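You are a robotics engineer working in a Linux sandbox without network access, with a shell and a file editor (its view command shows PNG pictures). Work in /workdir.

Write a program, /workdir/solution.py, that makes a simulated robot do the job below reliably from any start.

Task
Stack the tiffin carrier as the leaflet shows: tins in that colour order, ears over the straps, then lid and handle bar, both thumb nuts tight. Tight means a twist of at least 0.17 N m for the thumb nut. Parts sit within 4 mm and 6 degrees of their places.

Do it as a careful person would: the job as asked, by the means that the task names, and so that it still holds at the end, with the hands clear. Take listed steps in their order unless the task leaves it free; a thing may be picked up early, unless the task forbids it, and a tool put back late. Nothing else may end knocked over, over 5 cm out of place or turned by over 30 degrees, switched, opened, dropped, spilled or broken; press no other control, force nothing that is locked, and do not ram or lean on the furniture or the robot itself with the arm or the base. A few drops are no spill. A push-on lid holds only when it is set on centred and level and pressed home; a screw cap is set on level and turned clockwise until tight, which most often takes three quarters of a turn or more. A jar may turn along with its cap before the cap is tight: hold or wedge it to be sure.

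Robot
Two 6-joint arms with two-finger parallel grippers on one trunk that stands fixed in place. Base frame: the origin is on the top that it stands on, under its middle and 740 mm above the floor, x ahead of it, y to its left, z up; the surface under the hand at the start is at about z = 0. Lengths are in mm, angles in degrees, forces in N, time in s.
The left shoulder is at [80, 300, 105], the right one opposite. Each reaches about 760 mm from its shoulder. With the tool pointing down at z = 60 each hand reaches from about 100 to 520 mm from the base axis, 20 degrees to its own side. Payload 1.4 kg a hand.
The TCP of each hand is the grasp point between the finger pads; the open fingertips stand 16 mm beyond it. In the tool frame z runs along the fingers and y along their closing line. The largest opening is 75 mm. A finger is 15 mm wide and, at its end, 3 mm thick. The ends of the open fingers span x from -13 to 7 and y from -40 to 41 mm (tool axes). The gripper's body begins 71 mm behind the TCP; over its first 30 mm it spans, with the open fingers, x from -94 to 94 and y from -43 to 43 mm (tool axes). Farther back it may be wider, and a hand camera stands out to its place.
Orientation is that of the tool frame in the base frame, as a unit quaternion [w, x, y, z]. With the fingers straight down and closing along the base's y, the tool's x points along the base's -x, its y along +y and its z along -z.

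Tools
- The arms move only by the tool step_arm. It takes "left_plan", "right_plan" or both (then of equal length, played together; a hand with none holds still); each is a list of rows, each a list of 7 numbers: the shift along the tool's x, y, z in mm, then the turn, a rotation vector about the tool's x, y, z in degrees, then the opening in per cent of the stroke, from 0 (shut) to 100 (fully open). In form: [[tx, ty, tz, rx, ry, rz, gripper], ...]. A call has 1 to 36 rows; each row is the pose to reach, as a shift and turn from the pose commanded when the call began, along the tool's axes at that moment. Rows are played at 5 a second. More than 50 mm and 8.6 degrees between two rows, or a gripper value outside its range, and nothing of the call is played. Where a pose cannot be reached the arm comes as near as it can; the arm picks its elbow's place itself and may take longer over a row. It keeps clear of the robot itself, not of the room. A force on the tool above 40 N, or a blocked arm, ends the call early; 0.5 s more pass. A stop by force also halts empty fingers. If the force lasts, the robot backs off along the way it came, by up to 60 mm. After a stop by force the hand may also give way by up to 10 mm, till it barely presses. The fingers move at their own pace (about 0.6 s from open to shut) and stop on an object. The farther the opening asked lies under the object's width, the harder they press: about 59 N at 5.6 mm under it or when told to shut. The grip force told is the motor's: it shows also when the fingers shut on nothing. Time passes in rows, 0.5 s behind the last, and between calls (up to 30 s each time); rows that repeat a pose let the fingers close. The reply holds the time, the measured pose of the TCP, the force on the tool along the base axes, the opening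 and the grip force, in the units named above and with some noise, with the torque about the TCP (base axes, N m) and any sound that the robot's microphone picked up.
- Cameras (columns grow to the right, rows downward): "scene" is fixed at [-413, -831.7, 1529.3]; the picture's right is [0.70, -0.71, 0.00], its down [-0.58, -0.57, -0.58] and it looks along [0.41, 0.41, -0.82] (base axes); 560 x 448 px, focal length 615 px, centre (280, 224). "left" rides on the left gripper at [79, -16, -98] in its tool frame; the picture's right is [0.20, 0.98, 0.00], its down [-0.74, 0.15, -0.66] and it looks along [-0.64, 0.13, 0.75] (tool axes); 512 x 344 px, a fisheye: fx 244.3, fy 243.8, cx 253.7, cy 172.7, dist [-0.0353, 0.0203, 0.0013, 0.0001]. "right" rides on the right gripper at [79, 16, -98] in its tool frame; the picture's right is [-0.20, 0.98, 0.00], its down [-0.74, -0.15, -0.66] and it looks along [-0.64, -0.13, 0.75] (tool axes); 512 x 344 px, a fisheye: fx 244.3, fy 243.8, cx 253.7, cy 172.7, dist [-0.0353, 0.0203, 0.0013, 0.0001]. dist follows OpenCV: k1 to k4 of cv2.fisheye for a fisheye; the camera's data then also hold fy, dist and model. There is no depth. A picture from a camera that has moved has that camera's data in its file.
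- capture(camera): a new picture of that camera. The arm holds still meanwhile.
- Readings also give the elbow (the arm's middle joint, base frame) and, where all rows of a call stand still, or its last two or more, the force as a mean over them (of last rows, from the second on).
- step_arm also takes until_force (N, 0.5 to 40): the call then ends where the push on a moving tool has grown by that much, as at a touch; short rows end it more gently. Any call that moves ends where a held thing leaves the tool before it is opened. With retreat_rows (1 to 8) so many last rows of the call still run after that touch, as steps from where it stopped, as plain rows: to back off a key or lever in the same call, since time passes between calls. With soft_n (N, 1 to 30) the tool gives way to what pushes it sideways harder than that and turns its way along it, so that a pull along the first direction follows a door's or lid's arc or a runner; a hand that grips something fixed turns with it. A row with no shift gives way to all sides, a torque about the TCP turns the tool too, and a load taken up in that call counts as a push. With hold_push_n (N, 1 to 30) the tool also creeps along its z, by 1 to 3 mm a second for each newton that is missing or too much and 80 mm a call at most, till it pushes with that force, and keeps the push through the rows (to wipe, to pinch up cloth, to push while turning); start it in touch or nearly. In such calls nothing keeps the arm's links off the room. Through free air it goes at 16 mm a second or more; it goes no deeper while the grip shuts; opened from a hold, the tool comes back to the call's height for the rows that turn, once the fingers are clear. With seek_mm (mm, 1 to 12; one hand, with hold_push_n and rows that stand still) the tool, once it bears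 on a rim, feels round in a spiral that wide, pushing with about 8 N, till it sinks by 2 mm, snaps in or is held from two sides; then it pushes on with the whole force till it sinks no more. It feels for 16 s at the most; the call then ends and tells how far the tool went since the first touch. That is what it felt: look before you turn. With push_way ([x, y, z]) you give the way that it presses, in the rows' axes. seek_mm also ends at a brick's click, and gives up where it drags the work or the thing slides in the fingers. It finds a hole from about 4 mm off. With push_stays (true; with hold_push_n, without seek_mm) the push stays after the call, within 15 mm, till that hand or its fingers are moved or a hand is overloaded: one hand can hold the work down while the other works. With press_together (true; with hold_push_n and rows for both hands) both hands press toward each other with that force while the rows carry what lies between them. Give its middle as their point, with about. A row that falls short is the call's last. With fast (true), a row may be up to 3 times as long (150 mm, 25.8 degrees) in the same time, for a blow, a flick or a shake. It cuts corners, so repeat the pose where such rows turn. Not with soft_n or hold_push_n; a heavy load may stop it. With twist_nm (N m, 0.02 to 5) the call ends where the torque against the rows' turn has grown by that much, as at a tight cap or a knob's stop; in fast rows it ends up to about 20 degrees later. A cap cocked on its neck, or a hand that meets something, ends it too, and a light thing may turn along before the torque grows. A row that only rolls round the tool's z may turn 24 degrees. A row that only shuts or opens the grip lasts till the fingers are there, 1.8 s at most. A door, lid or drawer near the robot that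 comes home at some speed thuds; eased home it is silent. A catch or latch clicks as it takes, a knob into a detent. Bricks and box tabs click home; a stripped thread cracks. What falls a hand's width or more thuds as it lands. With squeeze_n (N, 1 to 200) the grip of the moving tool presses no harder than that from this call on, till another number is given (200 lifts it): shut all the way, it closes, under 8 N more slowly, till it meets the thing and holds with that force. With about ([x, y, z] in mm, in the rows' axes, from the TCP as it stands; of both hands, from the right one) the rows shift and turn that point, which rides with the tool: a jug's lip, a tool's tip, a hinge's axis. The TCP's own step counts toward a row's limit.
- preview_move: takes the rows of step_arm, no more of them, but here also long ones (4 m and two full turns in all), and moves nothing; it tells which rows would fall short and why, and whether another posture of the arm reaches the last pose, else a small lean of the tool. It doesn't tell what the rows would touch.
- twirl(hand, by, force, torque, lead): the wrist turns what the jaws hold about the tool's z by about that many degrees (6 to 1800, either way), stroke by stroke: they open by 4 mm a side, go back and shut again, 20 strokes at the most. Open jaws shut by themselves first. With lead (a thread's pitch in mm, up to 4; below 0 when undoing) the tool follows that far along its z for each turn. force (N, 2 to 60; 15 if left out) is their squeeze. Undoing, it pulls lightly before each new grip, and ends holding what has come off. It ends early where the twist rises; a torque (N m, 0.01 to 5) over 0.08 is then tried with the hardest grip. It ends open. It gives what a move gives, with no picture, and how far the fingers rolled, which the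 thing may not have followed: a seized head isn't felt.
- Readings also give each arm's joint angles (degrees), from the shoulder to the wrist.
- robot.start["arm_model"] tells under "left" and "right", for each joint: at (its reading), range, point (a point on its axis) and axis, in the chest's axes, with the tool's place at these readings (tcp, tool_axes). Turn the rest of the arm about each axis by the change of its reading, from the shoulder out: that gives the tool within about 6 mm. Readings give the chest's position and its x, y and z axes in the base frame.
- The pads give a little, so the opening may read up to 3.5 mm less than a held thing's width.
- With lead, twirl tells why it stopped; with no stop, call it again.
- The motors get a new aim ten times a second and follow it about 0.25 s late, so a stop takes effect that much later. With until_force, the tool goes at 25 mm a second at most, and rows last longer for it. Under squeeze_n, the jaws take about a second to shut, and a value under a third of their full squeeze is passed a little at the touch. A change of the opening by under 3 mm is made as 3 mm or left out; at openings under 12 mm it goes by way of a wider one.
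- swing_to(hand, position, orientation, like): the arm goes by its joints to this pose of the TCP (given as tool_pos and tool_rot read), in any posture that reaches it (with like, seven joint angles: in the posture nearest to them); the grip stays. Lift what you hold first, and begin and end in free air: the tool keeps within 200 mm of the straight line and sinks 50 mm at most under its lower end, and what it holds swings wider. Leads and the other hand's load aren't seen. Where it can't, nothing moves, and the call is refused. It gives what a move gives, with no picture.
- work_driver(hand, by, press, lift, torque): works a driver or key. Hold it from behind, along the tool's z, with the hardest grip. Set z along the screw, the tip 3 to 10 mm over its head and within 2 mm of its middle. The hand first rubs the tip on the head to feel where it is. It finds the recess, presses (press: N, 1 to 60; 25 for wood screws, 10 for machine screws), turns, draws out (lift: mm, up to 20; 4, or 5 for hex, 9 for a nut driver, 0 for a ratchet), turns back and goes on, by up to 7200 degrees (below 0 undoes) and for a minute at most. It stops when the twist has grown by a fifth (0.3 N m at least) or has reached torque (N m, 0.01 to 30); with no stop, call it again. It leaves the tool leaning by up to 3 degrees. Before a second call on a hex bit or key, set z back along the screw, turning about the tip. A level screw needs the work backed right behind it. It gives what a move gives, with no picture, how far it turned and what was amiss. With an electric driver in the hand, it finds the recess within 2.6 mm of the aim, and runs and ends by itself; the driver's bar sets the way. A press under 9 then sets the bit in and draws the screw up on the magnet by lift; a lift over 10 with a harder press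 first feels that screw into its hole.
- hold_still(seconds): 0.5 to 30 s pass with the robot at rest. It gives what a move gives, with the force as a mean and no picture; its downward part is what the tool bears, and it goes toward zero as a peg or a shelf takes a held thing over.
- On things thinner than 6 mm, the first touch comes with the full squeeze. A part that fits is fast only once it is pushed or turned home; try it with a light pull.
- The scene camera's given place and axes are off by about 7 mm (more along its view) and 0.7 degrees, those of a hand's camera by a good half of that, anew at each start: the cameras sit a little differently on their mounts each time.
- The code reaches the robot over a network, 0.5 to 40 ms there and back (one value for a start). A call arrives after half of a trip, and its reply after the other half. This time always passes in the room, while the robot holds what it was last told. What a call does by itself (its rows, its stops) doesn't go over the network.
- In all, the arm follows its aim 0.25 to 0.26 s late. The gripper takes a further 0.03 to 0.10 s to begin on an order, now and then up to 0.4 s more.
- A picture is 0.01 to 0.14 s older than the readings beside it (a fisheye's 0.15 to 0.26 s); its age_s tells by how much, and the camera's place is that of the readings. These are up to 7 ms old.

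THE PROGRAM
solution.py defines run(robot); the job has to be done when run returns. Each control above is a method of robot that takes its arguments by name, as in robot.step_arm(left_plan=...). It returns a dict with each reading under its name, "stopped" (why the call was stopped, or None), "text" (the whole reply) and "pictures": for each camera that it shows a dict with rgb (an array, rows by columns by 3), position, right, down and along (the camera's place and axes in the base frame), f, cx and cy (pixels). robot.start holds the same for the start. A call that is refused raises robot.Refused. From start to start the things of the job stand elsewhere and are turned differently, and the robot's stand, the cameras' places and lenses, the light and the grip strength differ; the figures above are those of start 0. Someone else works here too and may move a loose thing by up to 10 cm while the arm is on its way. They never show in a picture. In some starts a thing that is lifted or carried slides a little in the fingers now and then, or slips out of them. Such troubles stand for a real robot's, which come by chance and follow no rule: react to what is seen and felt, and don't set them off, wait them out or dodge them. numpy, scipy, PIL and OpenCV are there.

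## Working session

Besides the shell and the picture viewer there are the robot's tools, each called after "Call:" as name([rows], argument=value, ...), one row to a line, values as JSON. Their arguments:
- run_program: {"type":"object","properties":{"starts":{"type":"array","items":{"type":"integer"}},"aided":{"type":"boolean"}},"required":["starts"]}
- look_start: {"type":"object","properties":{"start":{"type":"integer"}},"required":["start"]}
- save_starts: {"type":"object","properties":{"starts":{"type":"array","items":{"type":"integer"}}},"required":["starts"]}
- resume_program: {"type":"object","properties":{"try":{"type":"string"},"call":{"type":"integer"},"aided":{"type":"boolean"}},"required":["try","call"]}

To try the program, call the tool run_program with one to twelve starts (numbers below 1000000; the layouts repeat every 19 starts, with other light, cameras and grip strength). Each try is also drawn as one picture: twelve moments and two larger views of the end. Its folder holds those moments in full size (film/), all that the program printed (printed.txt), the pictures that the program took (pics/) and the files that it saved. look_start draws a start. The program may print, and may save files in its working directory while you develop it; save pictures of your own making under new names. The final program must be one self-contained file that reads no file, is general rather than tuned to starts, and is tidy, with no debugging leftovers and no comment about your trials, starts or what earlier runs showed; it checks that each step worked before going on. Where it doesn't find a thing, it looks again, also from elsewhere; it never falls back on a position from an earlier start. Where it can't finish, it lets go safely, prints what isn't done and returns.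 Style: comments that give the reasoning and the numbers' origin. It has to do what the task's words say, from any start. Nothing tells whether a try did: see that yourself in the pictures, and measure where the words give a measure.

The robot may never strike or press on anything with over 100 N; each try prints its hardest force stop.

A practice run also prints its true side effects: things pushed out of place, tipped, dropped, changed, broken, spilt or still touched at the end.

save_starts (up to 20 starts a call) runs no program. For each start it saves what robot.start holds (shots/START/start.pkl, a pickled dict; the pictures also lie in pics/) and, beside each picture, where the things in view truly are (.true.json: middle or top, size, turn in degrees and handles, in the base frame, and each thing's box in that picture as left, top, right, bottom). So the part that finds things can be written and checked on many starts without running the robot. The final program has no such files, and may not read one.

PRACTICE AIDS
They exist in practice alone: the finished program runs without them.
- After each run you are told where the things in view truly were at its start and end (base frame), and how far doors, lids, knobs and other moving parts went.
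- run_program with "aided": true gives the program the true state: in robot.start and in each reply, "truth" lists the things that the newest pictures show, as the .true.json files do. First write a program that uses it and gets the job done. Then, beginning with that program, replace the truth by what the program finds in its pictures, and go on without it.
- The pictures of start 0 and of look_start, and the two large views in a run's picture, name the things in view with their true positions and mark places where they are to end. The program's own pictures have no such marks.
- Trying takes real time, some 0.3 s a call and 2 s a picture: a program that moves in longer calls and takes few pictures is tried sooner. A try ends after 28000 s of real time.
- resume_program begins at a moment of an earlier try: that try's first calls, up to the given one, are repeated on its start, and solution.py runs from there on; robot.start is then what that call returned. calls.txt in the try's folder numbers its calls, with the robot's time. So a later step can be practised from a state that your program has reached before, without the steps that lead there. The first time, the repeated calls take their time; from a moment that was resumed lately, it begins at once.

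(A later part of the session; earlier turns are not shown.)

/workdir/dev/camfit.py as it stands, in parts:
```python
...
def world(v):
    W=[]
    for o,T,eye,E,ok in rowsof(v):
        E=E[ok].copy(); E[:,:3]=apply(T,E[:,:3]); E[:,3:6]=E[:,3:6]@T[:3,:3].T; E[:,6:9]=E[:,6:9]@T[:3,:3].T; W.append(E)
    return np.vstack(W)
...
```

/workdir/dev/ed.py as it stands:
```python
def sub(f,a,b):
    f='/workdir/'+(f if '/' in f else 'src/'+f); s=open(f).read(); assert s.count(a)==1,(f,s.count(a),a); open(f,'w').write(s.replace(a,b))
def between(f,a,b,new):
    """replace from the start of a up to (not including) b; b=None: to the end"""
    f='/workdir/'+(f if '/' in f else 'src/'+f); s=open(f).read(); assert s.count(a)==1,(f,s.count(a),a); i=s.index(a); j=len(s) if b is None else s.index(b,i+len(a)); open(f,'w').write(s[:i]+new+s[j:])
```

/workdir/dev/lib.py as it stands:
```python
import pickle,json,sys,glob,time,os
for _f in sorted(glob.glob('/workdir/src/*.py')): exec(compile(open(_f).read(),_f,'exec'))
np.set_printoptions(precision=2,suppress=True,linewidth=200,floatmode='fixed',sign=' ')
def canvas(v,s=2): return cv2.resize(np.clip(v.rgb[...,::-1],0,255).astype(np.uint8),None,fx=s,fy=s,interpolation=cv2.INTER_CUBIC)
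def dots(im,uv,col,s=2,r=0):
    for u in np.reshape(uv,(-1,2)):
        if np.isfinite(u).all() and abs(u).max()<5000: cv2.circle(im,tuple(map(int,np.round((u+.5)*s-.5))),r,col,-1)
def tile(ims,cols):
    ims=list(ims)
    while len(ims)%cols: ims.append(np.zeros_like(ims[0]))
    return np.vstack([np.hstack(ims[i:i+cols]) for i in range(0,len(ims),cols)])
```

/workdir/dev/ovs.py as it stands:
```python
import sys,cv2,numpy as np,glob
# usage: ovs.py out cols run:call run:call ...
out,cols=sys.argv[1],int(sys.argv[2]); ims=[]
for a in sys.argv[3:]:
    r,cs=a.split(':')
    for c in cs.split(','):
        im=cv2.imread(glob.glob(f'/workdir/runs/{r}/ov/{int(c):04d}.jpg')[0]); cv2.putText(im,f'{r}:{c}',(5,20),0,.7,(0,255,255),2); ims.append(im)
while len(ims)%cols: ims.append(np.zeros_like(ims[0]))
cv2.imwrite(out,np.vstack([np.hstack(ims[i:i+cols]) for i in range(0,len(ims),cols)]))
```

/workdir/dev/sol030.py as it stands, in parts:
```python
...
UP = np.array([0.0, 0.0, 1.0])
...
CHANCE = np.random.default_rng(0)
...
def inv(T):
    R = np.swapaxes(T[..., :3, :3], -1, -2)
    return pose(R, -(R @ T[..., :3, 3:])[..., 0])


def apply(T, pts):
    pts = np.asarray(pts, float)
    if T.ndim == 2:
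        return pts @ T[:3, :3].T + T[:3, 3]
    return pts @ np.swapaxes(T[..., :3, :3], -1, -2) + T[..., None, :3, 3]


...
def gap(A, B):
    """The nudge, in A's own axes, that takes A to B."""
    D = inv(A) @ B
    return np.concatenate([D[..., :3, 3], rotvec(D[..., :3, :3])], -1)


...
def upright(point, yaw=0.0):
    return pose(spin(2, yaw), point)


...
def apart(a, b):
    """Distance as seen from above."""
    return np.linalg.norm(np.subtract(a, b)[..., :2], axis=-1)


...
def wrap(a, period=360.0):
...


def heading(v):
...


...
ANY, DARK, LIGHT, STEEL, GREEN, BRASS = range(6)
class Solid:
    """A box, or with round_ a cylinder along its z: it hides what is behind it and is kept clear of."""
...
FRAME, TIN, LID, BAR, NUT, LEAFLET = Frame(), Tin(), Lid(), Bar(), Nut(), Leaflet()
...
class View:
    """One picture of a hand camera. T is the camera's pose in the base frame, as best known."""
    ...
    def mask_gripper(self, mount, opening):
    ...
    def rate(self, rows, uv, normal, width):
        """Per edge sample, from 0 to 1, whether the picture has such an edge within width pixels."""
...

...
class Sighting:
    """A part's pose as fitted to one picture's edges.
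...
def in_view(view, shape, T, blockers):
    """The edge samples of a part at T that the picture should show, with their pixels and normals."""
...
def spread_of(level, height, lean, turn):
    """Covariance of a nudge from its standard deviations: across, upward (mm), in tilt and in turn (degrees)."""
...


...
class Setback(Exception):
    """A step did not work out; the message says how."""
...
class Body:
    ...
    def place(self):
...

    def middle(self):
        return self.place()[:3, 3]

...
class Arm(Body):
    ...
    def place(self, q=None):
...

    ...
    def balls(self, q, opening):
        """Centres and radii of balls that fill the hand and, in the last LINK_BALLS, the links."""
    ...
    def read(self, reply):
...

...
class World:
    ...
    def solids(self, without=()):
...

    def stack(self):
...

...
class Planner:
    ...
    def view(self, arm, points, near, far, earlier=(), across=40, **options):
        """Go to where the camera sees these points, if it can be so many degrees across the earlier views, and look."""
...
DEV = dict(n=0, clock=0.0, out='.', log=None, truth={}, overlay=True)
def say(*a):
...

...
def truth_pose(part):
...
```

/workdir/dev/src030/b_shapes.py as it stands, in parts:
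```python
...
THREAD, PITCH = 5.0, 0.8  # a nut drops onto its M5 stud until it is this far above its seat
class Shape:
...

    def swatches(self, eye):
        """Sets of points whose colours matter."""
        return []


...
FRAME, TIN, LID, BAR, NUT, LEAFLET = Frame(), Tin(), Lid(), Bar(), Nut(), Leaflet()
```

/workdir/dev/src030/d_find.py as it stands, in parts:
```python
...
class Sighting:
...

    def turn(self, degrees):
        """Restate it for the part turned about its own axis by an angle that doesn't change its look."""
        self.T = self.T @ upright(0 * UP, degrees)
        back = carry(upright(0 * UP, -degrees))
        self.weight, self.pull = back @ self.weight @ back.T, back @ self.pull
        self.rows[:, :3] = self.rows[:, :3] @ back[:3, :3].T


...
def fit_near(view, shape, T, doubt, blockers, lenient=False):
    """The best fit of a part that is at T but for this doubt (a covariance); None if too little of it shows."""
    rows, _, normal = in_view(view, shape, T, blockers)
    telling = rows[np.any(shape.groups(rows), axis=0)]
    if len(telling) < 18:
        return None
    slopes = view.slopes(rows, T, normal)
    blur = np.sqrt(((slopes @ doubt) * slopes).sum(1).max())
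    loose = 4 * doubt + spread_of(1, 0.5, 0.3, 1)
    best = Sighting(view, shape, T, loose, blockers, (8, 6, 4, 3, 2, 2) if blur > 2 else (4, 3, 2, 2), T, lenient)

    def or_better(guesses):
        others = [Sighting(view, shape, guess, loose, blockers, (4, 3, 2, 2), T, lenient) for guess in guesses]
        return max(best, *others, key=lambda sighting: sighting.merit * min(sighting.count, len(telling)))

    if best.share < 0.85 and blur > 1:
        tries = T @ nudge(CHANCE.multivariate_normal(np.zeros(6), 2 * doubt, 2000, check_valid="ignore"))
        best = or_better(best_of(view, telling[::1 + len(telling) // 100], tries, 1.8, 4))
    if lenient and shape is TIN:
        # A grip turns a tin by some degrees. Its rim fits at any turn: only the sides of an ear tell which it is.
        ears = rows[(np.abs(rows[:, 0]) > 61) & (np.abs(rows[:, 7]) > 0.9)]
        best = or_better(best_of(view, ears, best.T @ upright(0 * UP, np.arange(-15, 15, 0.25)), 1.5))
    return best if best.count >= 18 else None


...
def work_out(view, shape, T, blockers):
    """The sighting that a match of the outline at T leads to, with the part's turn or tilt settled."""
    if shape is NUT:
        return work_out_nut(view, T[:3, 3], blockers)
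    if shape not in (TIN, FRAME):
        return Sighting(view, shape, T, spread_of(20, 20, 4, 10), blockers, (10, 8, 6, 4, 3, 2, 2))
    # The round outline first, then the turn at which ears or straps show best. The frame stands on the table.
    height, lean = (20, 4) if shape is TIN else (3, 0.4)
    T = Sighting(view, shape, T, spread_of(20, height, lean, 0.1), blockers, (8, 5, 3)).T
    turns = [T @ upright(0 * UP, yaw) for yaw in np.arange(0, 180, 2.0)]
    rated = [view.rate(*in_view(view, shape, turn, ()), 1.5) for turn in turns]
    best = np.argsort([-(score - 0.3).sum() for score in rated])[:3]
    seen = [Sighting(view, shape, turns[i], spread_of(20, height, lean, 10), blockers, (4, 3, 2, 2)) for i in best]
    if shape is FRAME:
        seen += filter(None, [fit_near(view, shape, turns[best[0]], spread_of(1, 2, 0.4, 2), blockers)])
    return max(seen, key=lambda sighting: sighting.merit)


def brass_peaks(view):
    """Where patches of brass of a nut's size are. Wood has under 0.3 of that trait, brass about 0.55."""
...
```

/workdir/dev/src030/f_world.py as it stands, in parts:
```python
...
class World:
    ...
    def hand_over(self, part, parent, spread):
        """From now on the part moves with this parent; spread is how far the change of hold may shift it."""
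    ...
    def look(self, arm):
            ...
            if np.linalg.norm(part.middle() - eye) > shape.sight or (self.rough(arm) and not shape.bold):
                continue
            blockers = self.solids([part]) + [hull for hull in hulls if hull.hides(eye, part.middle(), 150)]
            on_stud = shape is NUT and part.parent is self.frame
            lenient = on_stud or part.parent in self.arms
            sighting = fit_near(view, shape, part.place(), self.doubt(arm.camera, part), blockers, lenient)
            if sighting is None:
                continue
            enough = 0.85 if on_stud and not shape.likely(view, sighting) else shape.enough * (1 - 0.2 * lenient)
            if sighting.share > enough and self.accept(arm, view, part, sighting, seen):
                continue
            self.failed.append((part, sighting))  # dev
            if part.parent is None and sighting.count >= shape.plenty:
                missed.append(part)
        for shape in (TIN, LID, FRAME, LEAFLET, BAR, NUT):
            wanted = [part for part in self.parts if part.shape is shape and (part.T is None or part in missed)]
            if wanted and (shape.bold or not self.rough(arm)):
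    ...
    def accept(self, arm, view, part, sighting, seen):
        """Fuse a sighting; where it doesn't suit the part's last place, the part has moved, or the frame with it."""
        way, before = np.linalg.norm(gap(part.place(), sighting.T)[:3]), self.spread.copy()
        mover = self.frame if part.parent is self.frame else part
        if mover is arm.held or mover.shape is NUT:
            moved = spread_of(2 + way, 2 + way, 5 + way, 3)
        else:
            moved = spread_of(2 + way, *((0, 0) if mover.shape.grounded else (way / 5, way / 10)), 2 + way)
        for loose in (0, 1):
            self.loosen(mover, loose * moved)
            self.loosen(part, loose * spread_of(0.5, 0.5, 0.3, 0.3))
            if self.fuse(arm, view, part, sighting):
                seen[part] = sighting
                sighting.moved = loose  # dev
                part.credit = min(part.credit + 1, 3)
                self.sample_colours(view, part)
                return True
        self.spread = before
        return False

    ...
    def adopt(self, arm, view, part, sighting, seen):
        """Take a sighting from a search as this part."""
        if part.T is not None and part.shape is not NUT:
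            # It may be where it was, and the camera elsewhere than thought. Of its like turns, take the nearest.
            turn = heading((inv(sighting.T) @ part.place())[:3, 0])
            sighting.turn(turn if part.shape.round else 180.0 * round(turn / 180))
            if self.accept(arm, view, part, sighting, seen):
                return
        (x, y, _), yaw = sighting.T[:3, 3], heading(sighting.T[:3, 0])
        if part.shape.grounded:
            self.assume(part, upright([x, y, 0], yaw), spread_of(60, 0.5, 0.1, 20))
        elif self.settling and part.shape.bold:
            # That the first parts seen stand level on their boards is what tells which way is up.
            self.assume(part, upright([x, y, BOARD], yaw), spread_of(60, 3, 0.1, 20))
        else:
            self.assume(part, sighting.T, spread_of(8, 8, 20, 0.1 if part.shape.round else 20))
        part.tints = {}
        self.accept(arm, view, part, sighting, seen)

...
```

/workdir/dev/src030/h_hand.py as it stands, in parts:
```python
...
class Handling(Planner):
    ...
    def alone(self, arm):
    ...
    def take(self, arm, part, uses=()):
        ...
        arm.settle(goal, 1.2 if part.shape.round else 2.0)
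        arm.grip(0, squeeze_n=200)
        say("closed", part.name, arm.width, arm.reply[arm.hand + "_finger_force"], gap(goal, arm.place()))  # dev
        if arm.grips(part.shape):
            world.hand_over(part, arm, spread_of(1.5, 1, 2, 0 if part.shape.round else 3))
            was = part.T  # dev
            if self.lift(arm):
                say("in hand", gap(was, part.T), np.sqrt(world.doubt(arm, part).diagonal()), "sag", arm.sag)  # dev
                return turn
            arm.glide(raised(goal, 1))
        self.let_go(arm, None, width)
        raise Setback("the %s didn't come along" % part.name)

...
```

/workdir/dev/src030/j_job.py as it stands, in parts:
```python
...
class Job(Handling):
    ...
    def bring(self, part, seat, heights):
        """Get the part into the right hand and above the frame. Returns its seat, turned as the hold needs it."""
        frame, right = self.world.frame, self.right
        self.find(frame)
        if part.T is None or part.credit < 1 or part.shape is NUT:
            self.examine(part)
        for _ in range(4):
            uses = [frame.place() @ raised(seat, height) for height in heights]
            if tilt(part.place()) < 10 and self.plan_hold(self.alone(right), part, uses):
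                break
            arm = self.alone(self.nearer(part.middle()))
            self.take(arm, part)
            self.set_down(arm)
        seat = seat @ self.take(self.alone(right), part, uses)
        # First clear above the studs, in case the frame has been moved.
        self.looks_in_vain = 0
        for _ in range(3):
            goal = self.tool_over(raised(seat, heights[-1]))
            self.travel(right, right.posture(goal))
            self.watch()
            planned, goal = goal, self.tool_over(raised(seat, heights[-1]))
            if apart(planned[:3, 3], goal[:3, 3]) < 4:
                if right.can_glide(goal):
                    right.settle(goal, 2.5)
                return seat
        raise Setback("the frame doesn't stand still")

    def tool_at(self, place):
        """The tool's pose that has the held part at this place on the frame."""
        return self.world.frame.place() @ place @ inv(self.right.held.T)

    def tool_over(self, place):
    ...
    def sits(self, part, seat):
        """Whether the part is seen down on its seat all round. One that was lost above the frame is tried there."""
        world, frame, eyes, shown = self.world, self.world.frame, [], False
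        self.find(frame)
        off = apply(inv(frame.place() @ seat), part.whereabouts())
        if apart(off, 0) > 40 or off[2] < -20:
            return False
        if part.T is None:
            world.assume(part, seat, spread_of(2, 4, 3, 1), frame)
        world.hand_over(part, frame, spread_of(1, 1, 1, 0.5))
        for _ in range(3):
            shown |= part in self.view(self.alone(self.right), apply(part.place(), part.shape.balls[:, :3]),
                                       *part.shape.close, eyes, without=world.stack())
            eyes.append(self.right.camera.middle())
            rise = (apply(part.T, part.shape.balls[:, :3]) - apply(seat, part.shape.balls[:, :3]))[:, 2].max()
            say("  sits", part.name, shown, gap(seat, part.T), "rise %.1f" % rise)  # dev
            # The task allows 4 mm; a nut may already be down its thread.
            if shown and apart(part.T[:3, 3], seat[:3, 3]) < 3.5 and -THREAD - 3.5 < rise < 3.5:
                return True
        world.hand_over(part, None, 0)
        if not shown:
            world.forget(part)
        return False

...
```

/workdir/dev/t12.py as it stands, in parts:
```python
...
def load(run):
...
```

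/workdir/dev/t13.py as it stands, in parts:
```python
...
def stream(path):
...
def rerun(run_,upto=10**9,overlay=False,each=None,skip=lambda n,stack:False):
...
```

View /tmp/a.jpg

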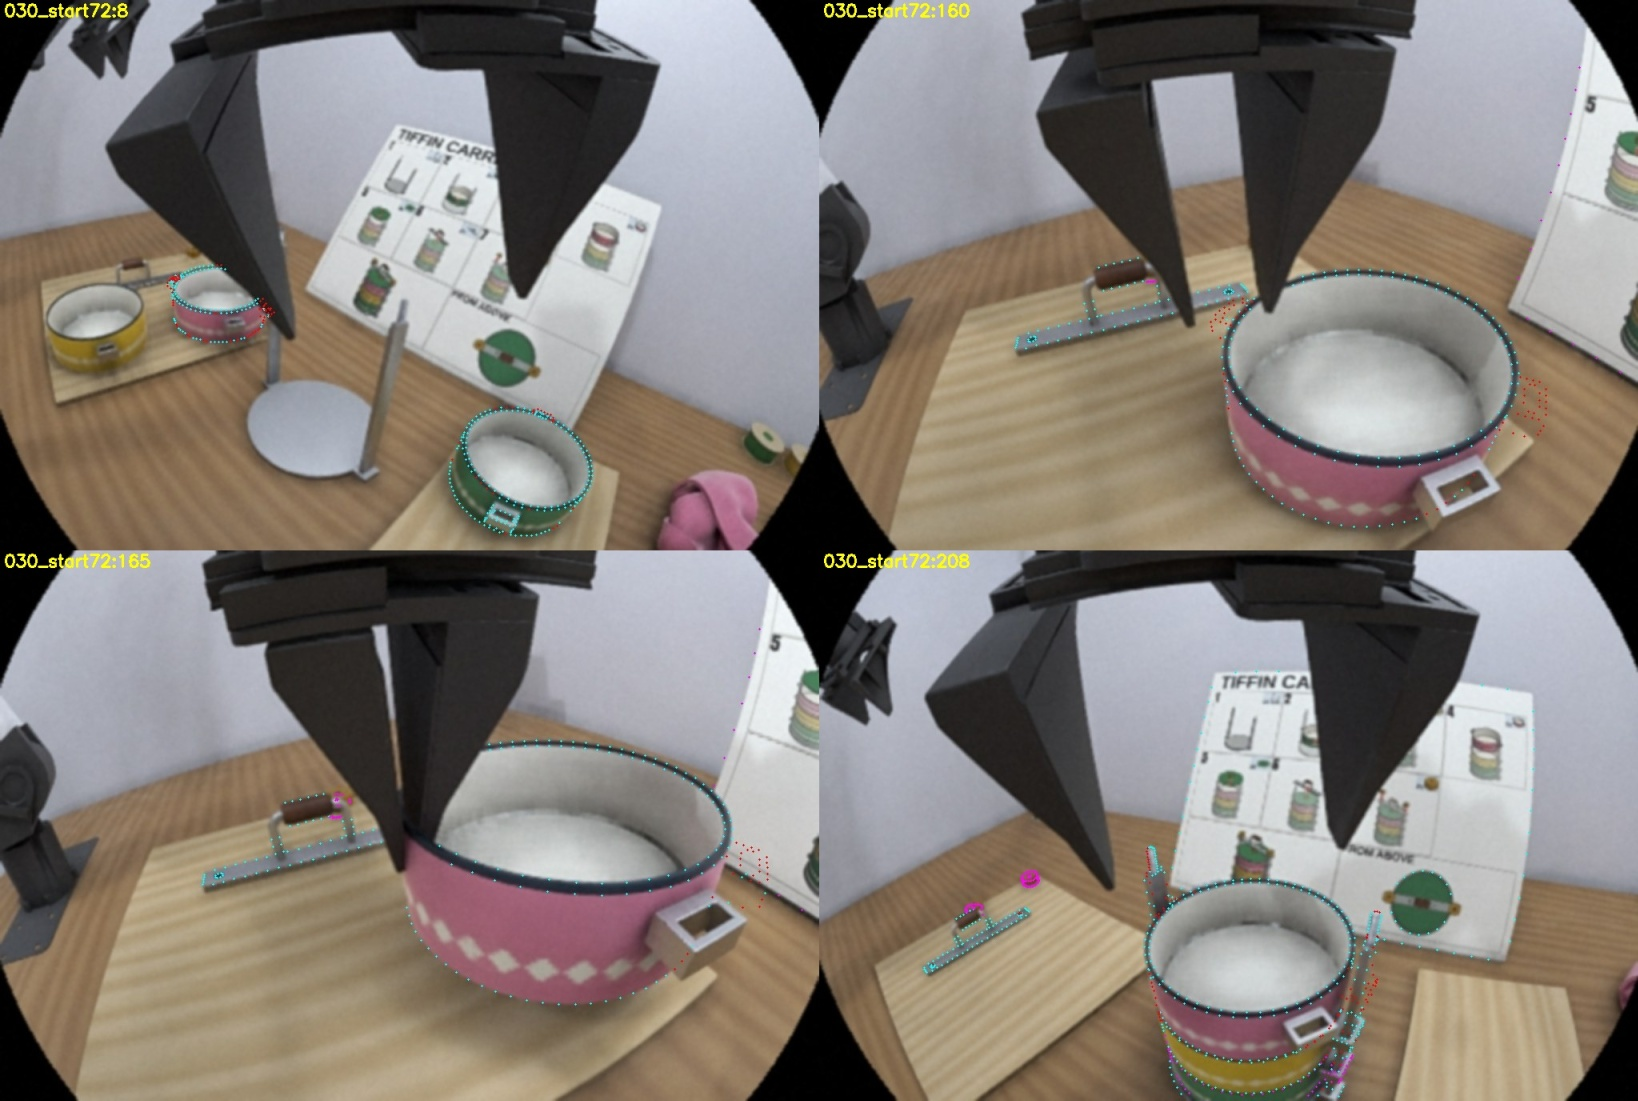

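```bash
cd /workdir
cat > dev/t26.py <<'EOF'
# collect tin sightings: /tmp/tins/RUN.pkl
import sys
args=sys.argv[1:]; sys.argv=['x']
exec(open('/workdir/dev/t13.py').read())
os.makedirs('/tmp/tins',exist_ok=True)
for run_ in args:
    out=[]
    def each(W,arm,seen,stack):
        for p in W.tins:
            if p in seen and (p.parent is not W.frame or ('sits' in stack and 'stack_tin' in stack and p is max(W.stack(),key=lambda p:p.middle()[2]))):
                t=truth_pose(p)
                if not t: continue
                kind='sits' if p.parent is W.frame else 'held' if p.parent else 'take' if stack[-1]=='take' and apart(p.middle(),arm.middle())<90 else 'lying'
                if kind=='held' and 'lift' not in stack and 'bring' not in stack: continue
                out.append(dict(n=DEV['n'],hand=arm.hand,gain=arm.gain,cam=W.view.T.copy(),mount=arm.camera.T.copy(),w=arm.width,T=p.place(),kind=kind,err=wrap(heading(p.place()[:3,0])-t[1]['yaw'],180),block=[(s.T,s.half,s.round) for s in W.solids([p])]))
    upto=max(int(l.split()[0]) for l in open(f'/workdir/runs/{run_}/dev.txt',errors='ignore') if 'sits tin' in l)
    rerun(run_,upto,each=each)
    calls=list(stream(f'/workdir/runs/{run_}/calls.pkl'))
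    for o in out: o['pic']=calls[o['n']][2]['pictures'][o['hand']]
    pickle.dump(out,open(f'/tmp/tins/{run_}.pkl','wb')); print(run_,len(out),flush=True)
EOF
export OMP_NUM_THREADS=1 OPENBLAS_NUM_THREADS=1; (python3 dev/t26.py $(cd runs; ls -d 030_*) | tr '\n' ' ') & (python3 dev/t26.py $(cd runs; ls -d 028_* | grep -v t56) | tr '\n' ' '); wait
```

```text
030_start57 72 030_start58 54 030_start59 62 030_start61 81 030_start62 62 030_start63 68 030_start66 68 030_start67 68 030_start68 73 030_start71 73 030_start72 68 030_start73 54 028_start38 86 028_start41 82 028_start42 78 028_start44 70 028_start45 56 028_start46 71 028_start48 86 028_start49 73 028_start50 65 028_start51 76 028_start54 52 
```

```bash
cd /workdir; cat > dev/t27.py <<'EOF'
exec(open('/workdir/dev/lib.py').read())
def samples(files):
    for f in files:
        for o in pickle.load(open(f,'rb')):
            v=View({**o['pic'],'rgb':cv2.imdecode(o['pic']['rgb'],1)},o['gain']); v.mask_gripper(o['mount'],o['w']); v.T=o['cam']
            o['run']=f[10:-4]; o['block']=[Solid(T[:3,3],h,r,T[:3,:3]) for T,h,r in o['block']]; o['dist']=np.linalg.norm(o['T'][:3,3]-v.T[:3,3]); del o['pic']
            yield o,v
if __name__=='__main__':
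    out=[]
    for o,v in samples(sorted(glob.glob('/tmp/tins/%s*.pkl'%sys.argv[1]))):
        T=o['T']@upright(0*UP,-o['err']*(abs(o['err'])>4)); res=[]
        for d in (0,12,-25,45,90):
            s=Sighting(v,TIN,T@upright(0*UP,d),spread_of(1,.5,.3,1.5),o['block'],(4,3,2,2),None,o['kind']=='held')
            if s.count==0: res.append((0,0,0,0)); continue
            e=np.abs(s.rows[:,0])>61; k=e&(s.rows[:,9]!=ANY)
            res.append((e.sum(),s.found[e].sum(),k.sum(),s.found[k].sum()))
        out.append((o['run'],o['n'],o['kind'],o['dist'],o['err'],np.array(res)))
    pickle.dump(out,open('/tmp/ears%s.pkl'%sys.argv[1],'wb'))
EOF
export OMP_NUM_THREADS=1 OPENBLAS_NUM_THREADS=1; python3 dev/t27.py 028 & python3 dev/t27.py 030; wait
cat > dev/t28.py <<'EOF'
import pickle,numpy as np
np.set_printoptions(precision=2,suppress=True,linewidth=200,floatmode='fixed')
out=sum([pickle.load(open('/tmp/ears%s.pkl'%k,'rb')) for k in ('028','030')],[])
print([(o[0],o[1],o[2],round(o[4])) for o in out if abs(o[4])>5 and o[0]!='030_start72'])
for kind,lo,hi in (('lying',0,300),('lying',300,400),('lying',400,600),('take',0,600),('held',0,600),('sits',0,600)):
    R=np.array([o[5] for o in out if o[2]==kind and lo<o[3]<=hi])
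    for name,a in (('all',0),('sure',2)):
        ok=R[:,:,a]>=12; sh=R[:,:,a+1]/np.maximum(R[:,:,a],1)
        print(kind,hi,name,len(R),'count',np.percentile(R[:,0,a],[0,5,50]).round(),'right',np.percentile(sh[ok[:,0],0],[0,1,5,50]),'12deg',np.percentile(sh[ok[:,1],1],[50,95,100]),'wrong',np.percentile(sh[:,2:][ok[:,2:]],[50,95,99,100]))
EOF
python3 dev/t28.py
```

```text
[('030_start58', 8, 'lying', 11), ('030_start63', 174, 'held', -5)]
lying 300 all 241 count [ 0.00  3.00 34.00] right [0.25 0.32 0.53 0.81] 12deg [0.23 0.37 0.60] wrong [0.13 0.32 0.45 0.58]
lying 300 sure 241 count [ 0.00  3.00 23.00] right [0.24 0.30 0.48 0.85] 12deg [0.22 0.37 0.62] wrong [0.11 0.31 0.42 0.56]
lying 400 all 746 count [ 0.00  0.00 47.00] right [0.15 0.35 0.53 0.74] 12deg [0.29 0.45 0.65] wrong [0.18 0.36 0.47 0.67]
lying 400 sure 746 count [ 0.00  0.00 36.00] right [0.17 0.35 0.44 0.76] 12deg [0.26 0.46 0.60] wrong [0.15 0.36 0.50 0.65]
lying 600 all 320 count [ 0.00  0.00 48.00] right [0.15 0.34 0.44 0.70] 12deg [0.33 0.51 0.67] wrong [0.18 0.39 0.46 0.65]
lying 600 sure 320 count [ 0.00  0.00 37.00] right [0.08 0.29 0.38 0.74] 12deg [0.30 0.53 0.69] wrong [0.13 0.37 0.47 0.68]
take 600 all 73 count [20.00 21.00 52.00] right [0.24 0.25 0.43 0.74] 12deg [0.22 0.32 0.45] wrong [0.13 0.26 0.30 0.33]
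take 600 sure 73 count [18.00 18.00 40.00] right [0.22 0.22 0.44 0.74] 12deg [0.20 0.31 0.44] wrong [0.13 0.24 0.30 0.31]
held 600 all 149 count [28.00 28.00 35.00] right [0.36 0.61 0.68 0.88] 12deg [0.29 0.45 0.58] wrong [0.21 0.34 0.40 0.55]
held 600 sure 149 count [23.00 23.00 24.00] right [0.43 0.57 0.65 0.91] 12deg [0.32 0.48 0.68] wrong [0.21 0.38 0.46 0.55]
sits 600 all 69 count [27.00 32.00 41.00] right [0.49 0.50 0.55 0.72] 12deg [0.24 0.38 0.44] wrong [0.16 0.31 0.37 0.39]
sits 600 sure 69 count [16.00 19.00 27.00] right [0.45 0.48 0.57 0.76] 12deg [0.24 0.38 0.50] wrong [0.14 0.28 0.32 0.39]
```

```bash
cd /workdir; cat > dev/t29.py <<'EOF'
__name__='x'
exec(open('/workdir/dev/t27.py').read())
def ears(s): return (s.found[np.abs(s.rows[:,0])>61]-0.45).sum() if s.count else -99
out=[]
for i,(o,v) in enumerate(samples(sorted(glob.glob('/tmp/tins/%s*.pkl'%sys.argv[1])))):
    if o['kind']=='sits' or (o['dist']>300 and i%4): continue
    T0=o['T']@upright(0*UP,-o['err']*(abs(o['err'])>4)); T=T0@upright(0*UP,CHANCE.uniform(0,180))
    here=ears(Sighting(v,TIN,T0,spread_of(1,.5,.3,1.5),o['block'],(4,3,2,2),None,o['kind']=='held'))
    turns = [T @ upright(0 * UP, yaw) for yaw in np.arange(0, 180, 2.0)]
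    rated = [v.rate(*in_view(v, TIN, turn, ()), 1.5) for turn in turns]
    best = np.argsort([-(score - 0.3).sum() for score in rated])[:3]
    seen = [Sighting(v, TIN, turns[i], spread_of(20, 20, 4, 10), o['block'], (4, 3, 2, 2)) for i in best]
    out.append((o['run'],o['n'],o['kind'],o['dist'],here,np.array([(s.merit,ears(s),abs(wrap(heading((inv(T0)@s.T)[:3,0]),180))) for s in seen])))
pickle.dump(out,open('/tmp/ears%s.pkl'%sys.argv[1],'wb'))
EOF
export OMP_NUM_THREADS=1 OPENBLAS_NUM_THREADS=1; python3 dev/t29.py 028 & python3 dev/t29.py 030; wait
cat > dev/t28.py <<'EOF'
import pickle,numpy as np
np.set_printoptions(precision=1,suppress=True,linewidth=200,floatmode='fixed')
out=sum([pickle.load(open('/tmp/ears%s.pkl'%k,'rb')) for k in ('028','030')],[])
for kind,lo,hi in (('lying',0,300),('lying',300,400),('lying',400,600),('take',0,600),('held',0,600)):
    O=[o for o in out if o[2]==kind and lo<o[3]<=hi]; here=np.array([o[4] for o in O])
    B=np.array([o[5][np.argmax(o[5][:,0])] for o in O]); E=np.array([o[5][np.argmax(o[5][:,1])] for o in O])
    print(kind,hi,len(O),'wrong by merit',(B[:,2]>4).sum(),'by ears',(E[:,2]>4).sum(),'score here',np.percentile(here,[0,5,25,50]),'right',np.percentile(B[B[:,2]<4,1],[0,5,25,50]),'wrong',np.sort(B[B[:,2]>4,1])[-5:])
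EOF
python3 dev/t28.py
```

```text
lying 300 241 wrong by merit 28 by ears 19 score here [-4.8  0.0  8.1 13.0] right [-3.8  3.7 10.4 14.4] wrong [ 0.9  0.9  1.2  1.9 11.4]
lying 400 186 wrong by merit 44 by ears 40 score here [-2.2 -0.8  2.9 12.9] right [-1.0  4.0 11.7 15.1] wrong [2.1 2.2 2.3 2.4 4.6]
lying 600 84 wrong by merit 10 by ears 7 score here [-3.9 -0.7  6.9 14.0] right [ 0.1  2.4  9.7 14.4] wrong [0.0 0.0 0.0 0.7 4.0]
take 600 73 wrong by merit 5 by ears 5 score here [-4.5 -0.3 11.8 14.7] right [ 2.6  7.3 13.1 15.1] wrong [-4.9 -3.5 -3.0 -1.0  0.0]
held 600 149 wrong by merit 0 by ears 0 score here [-2.6  6.8 12.7 16.2] right [ 1.4  3.7  7.7 12.7] wrong []
```

```bash
cd /workdir; cat > /tmp/e3.py <<'EOF'
exec(open('/workdir/dev/ed.py').read())
sub('b_shapes.py','''    def swatches(self, eye):
        # The outer wall''','''    def ears(self, sighting):
        """By how many edge samples the ears bear a sighting out. At a wrong turn, under 45 % of them are found."""
        return (sighting.found[np.abs(sighting.rows[:, 0]) > self.WALL + 1] - 0.45).sum() if sighting.count else -np.inf

    def swatches(self, eye):
        # The outer wall''')
sub('d_find.py','''    return max(seen, key=lambda sighting: sighting.merit)


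def brass''','''    return max(seen, key=TIN.ears if shape is TIN else lambda sighting: sighting.merit)


def brass''')
sub('d_find.py','''(np.abs(rows[:, 0]) > 61)''','''(np.abs(rows[:, 0]) > TIN.WALL + 1)''')
between('d_find.py','''    def turn(self, degrees):''','''        back = carry''','''    def align(self, T, shape):
        """Of the turns about the part's own axis that don't change its look, restate it for the one nearest to T."""
        degrees = heading((inv(self.T) @ T)[:3, 0])
        degrees = degrees if shape.round else 180.0 * round(degrees / 180)
        self.T = self.T @ upright(0 * UP, degrees)
''')
between('f_world.py','''            # It may be where it was, and the camera elsewhere''','''            if self.accept(arm, view, part, sighting, seen):''','''            # It may be where it was, and the camera elsewhere than thought.
            sighting.align(part.place(), part.shape)
''')
sub('f_world.py','''            enough = 0.85 if on_stud''','''            if shape is TIN and part.parent is not self.frame and TIN.ears(sighting) < 3:
                # Its ears don't show where they should. Chance gives a wrong turn up to 5 samples.
                turned = work_out(view, TIN, sighting.T, blockers)
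                if TIN.ears(turned) > 6:
                    sighting = turned
                    sighting.align(part.place(), TIN)
            enough = 0.85 if on_stud''')
between('f_world.py','''        way, before = np.linalg.norm(gap(part.place(), sighting.T)''','''        for loose in (0, 1):''','''        miss, before = gap(part.place(), sighting.T), self.spread.copy()
        way, turn = np.linalg.norm(miss[:3]), abs(miss[5])
        mover = self.frame if part.parent is self.frame else part
        if mover is arm.held or mover.shape is NUT:
            moved = spread_of(2 + way, 2 + way, 5 + way, 3 + turn)
        else:
            moved = spread_of(2 + way, *((0, 0) if mover.shape.grounded else (way / 5, way / 10)), 2 + way + turn)
''')
sub('h_hand.py','''                return turn
''','''                if not part.shape.round and abs(heading((hold @ part.T)[:3, 0])) > 20:
                    raise Setback("the %s isn't held as planned" % part.name)
                return turn
''')
between('j_job.py','''        for _ in range(3):
            shown |= part in''','''        world.hand_over(part, None, 0)''','''        for _ in range(3):
            seen = self.view(self.alone(self.right), apply(part.place(), part.shape.balls[:, :3]),
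                             *part.shape.close, eyes, without=world.stack())
            eyes.append(self.right.camera.middle())
            shown |= part in seen
            # A tin's rim would fit just as well with its ears beside the straps.
            if part not in seen or (part.shape is TIN and TIN.ears(seen[part]) < 1):
                continue
            rise = (apply(part.T, part.shape.balls[:, :3]) - apply(seat, part.shape.balls[:, :3]))[:, 2].max()
            turn = 0 if part.shape.round else abs(wrap(heading(part.T[:3, 0]), 180))
            say("  sits", part.name, shown, gap(seat, part.T), "rise %.1f" % rise)  # dev
            # The task allows 4 mm and 6 degrees; a nut may already be down its thread.
            if apart(part.T[:3, 3], seat[:3, 3]) < 3.5 and turn < 5 and -THREAD - 3.5 < rise < 3.5:
                return True
''')
EOF
python3 /tmp/e3.py; grep -n "\.turn(" src/*.py; grep -ah " sits " runs/0{28,30}*/dev.txt | grep -a "tin\|bar" | sed 's/.*\[//; s/\].*//' | awk '{a=$6<0?-$6:$6; if(a>90)a=180-a; print a}' | sort -n | tail -5 | tr '\n' ' '; export OMP_NUM_THREADS=1; python3 dev/t13.py 030_start72 170; cut -c1-150 /tmp/rp/030_start72/dev.txt | grep -a "tin1\|REL" | sed 's/lea5:[^ ]* //; s/bar6:[^ ]* //; s/nut.:[^ ]* //g' | (head -7; tail -3)
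```

```text
0.65 0.67 0.72 0.77 2.81 17 0s look r 1.4 tin0:0.64/40/4 lid3:1.00/24/3 tin1:0.87/154/1 tin2:0.92/165/1 fra4:0.81/218/11 | 
20 0s look r 0.8 tin1:0.79/45/1 tin2:0.81/157/1 fra4:0.70/218/2 | 
24 0s look l 0.1 tin2:0.96/79/9 tin1:0.99/144/2 | 
27 0s look l 0.7 tin1:0.95/63/2 tin2:0.97/62/3 | 
30 0s look l 0.5 tin2:0.99/156/1 tin1:0.95/153/4 fra4:0.81/166/23 | 
43 0s    REL tin [-1.80  0.70  1.40] yaw -0.7 true [-169.20  -82.30   71.00] -76 tilt 2 0 ['bring', 'take', 'lift', 'sees_load']
46 0s look r 0.2 tin0:0.96/110/1 tin1:0.91/73/1 tin2:0.89/160/2 fra4:0.78/98/4 | 
168 0s    REL tin [-0.60  1.30  0.30] yaw -0.3 true [ -0.50   4.00 198.00] -32 tilt 2 0 ['stack_tin', 'bring', 'watch', 'sees_load']
172 0s look r 0.2 tin1:0.97/111/0 tin2:0.97/69/4 fra4:0.67/56/1 | 
172 0s    REL tin [-0.40  1.40  1.10] yaw 0.6 true [ -2.20   1.70 210.00] -33 tilt 4 0 ['stack_tin', 'mate', 'watch', 'sees_load']
```

```bash
cd /workdir; grep -av "TRUTH\| best \| aim " runs/030_start58/dev.txt | sed -n '/CHECKPOINT 6/,/^348/p' | cut -c1-150 | sed 's/lea5:[^ ]* //; s/nut.:[^ ]* //g' | tail -n +12 | head -40; rm -f /tmp/a.jpg; ls runs/030_start58/ov | awk '$1>"0262" && $1<"0310"' | tr '\n' ' '
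```

```text
273 314s look r 0.3 lid3:0.87/45/2 bar6:0.80/54/11 | 
273 314s   REL bar err [ 2.98 -1.61  2.96] 0.07 true [ -0.71   4.06 196.00] 0.00 tilt 2 0
276 316s look r 0.2 lid3:0.83/45/2 bar6:0.81/55/2 | 
276 316s   REL bar err [ 2.67 -1.87  2.20] 0.06 true [ -1.22   2.74 197.00] 0.00 tilt 2 0
296 330s look r 0.4 lid3:0.87/44/4 bar6:0.79/54/6 | 
296 330s   REL bar err [ 2.52 -2.21  2.30] 0.49 true [ -3.05   1.93 195.00] 0.00 tilt 1 0
296 330s dipped handle bar [0.00 0.00 0.00] seen [ 0.51 -0.53  2.56  0.50  0.64  2.43] tilt 0.6 [-2.8, -1.5, 2.2]
300 338s look l 0.6 lid3:0.84/35/2 bar6:0.95/41/8M fra4:0.94/30/1 | 
300 338s   REL bar err [ 1.49 -2.63  1.41] -0.27 true [ -3.05   1.93 195.00] 0.00 tilt 1 0
302 339s look l 0.3 lid3:0.81/35/0 bar6:1.00/41/2 fra4:0.97/30/0 | 
302 339s   REL bar err [ 0.88 -1.59  1.01] 0.01 true [ -3.05   1.93 195.00] 0.00 tilt 1 0
304 340s look r 0.3 lid3:0.85/45/5 bar6:0.88/57/25 | 
304 340s   REL bar err [ 1.90 -1.70  1.59] 0.41 true [ -3.05   1.93 195.00] 0.00 tilt 1 0
309 344s look l 0.3 lid3:0.81/35/0 bar6:0.95/41/15 fra4:0.90/37/0 | 
309 344s   REL bar err [ 2.26 -3.26  1.71] 0.06 true [ -2.03   4.57 198.00] 0.00 tilt 2 0
311 345s look r 0.3 lid3:0.89/43/4 bar6:0.85/58/13 | 
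311 345s   REL bar err [ 2.23 -2.51  2.01] -0.01 true [ -2.03   4.57 198.00] 0.00 tilt 2 0
322 353s look l 0.3 lid3:0.82/36/1 bar6:0.98/41/9 fra4:0.94/30/1 | 
322 353s   REL bar err [ 1.21 -1.53  0.45] 0.01 true [ -3.05   1.93 195.00] 0.00 tilt 1 0
324 355s look r 0.4 lid3:0.87/43/6 bar6:0.80/57/16 | 
324 355s   REL bar err [ 2.20 -2.75  1.25] 0.32 true [ -3.05   1.93 195.00] 0.00 tilt 1 0
324 355s dipped handle bar [0.00 0.00 0.00] seen [0.81 0.06 1.58 0.81 0.83 1.32] tilt 1.0 [-2.2, -1.8, 2.2]
327 357s look l 0.4 lid3:0.79/36/1 bar6:0.98/41/22 fra4:0.91/32/1 | 
327 357s   REL bar err [ 2.55 -2.65  1.48] 0.41 true [ -3.05   1.93 197.00] 0.00 tilt 1 0
329 359s look r 0.4 lid3:0.87/45/4 bar6:0.76/57/11 | 
329 359s   REL bar err [ 2.45 -1.99  1.60] 0.39 true [ -3.05   1.93 197.00] 0.00 tilt 1 0
340 367s look l 0.2 lid3:0.77/37/3 bar6:0.95/41/13 fra4:0.82/38/0 | 
340 367s   REL bar err [ 1.87 -2.71  1.25] -0.05 true [ -0.71   4.06 199.00] 0.00 tilt 2 0
342 368s look r 0.4 lid3:0.82/43/5 bar6:0.69/57/8 | 
342 368s   REL bar err [ 1.83 -2.29  1.65] -0.10 true [ -0.71   4.06 199.00] 0.00 tilt 2 0
346 371s look l 0.4 lid3:0.72/37/1 bar6:0.95/41/17 fra4:0.94/30/1 | 
346 371s   REL bar err [ 2.19 -2.30  1.80] -0.26 true [ -2.13   2.33 194.00] 0.00 tilt 1 0
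348 373s look r 0.4 lid3:0.85/45/2 bar6:0.78/57/9 | 
0263.jpg 0266.jpg 0270.jpg 0273.jpg 0276.jpg 0296.jpg 0300.jpg 0302.jpg 0304.jpg 0309.jpg 
```

```bash
cd /workdir; rm -f /tmp/a.jpg; python3 dev/ovs.py /tmp/a.jpg 2 030_start58:263,276,302,304
```

```text
(no output)
```

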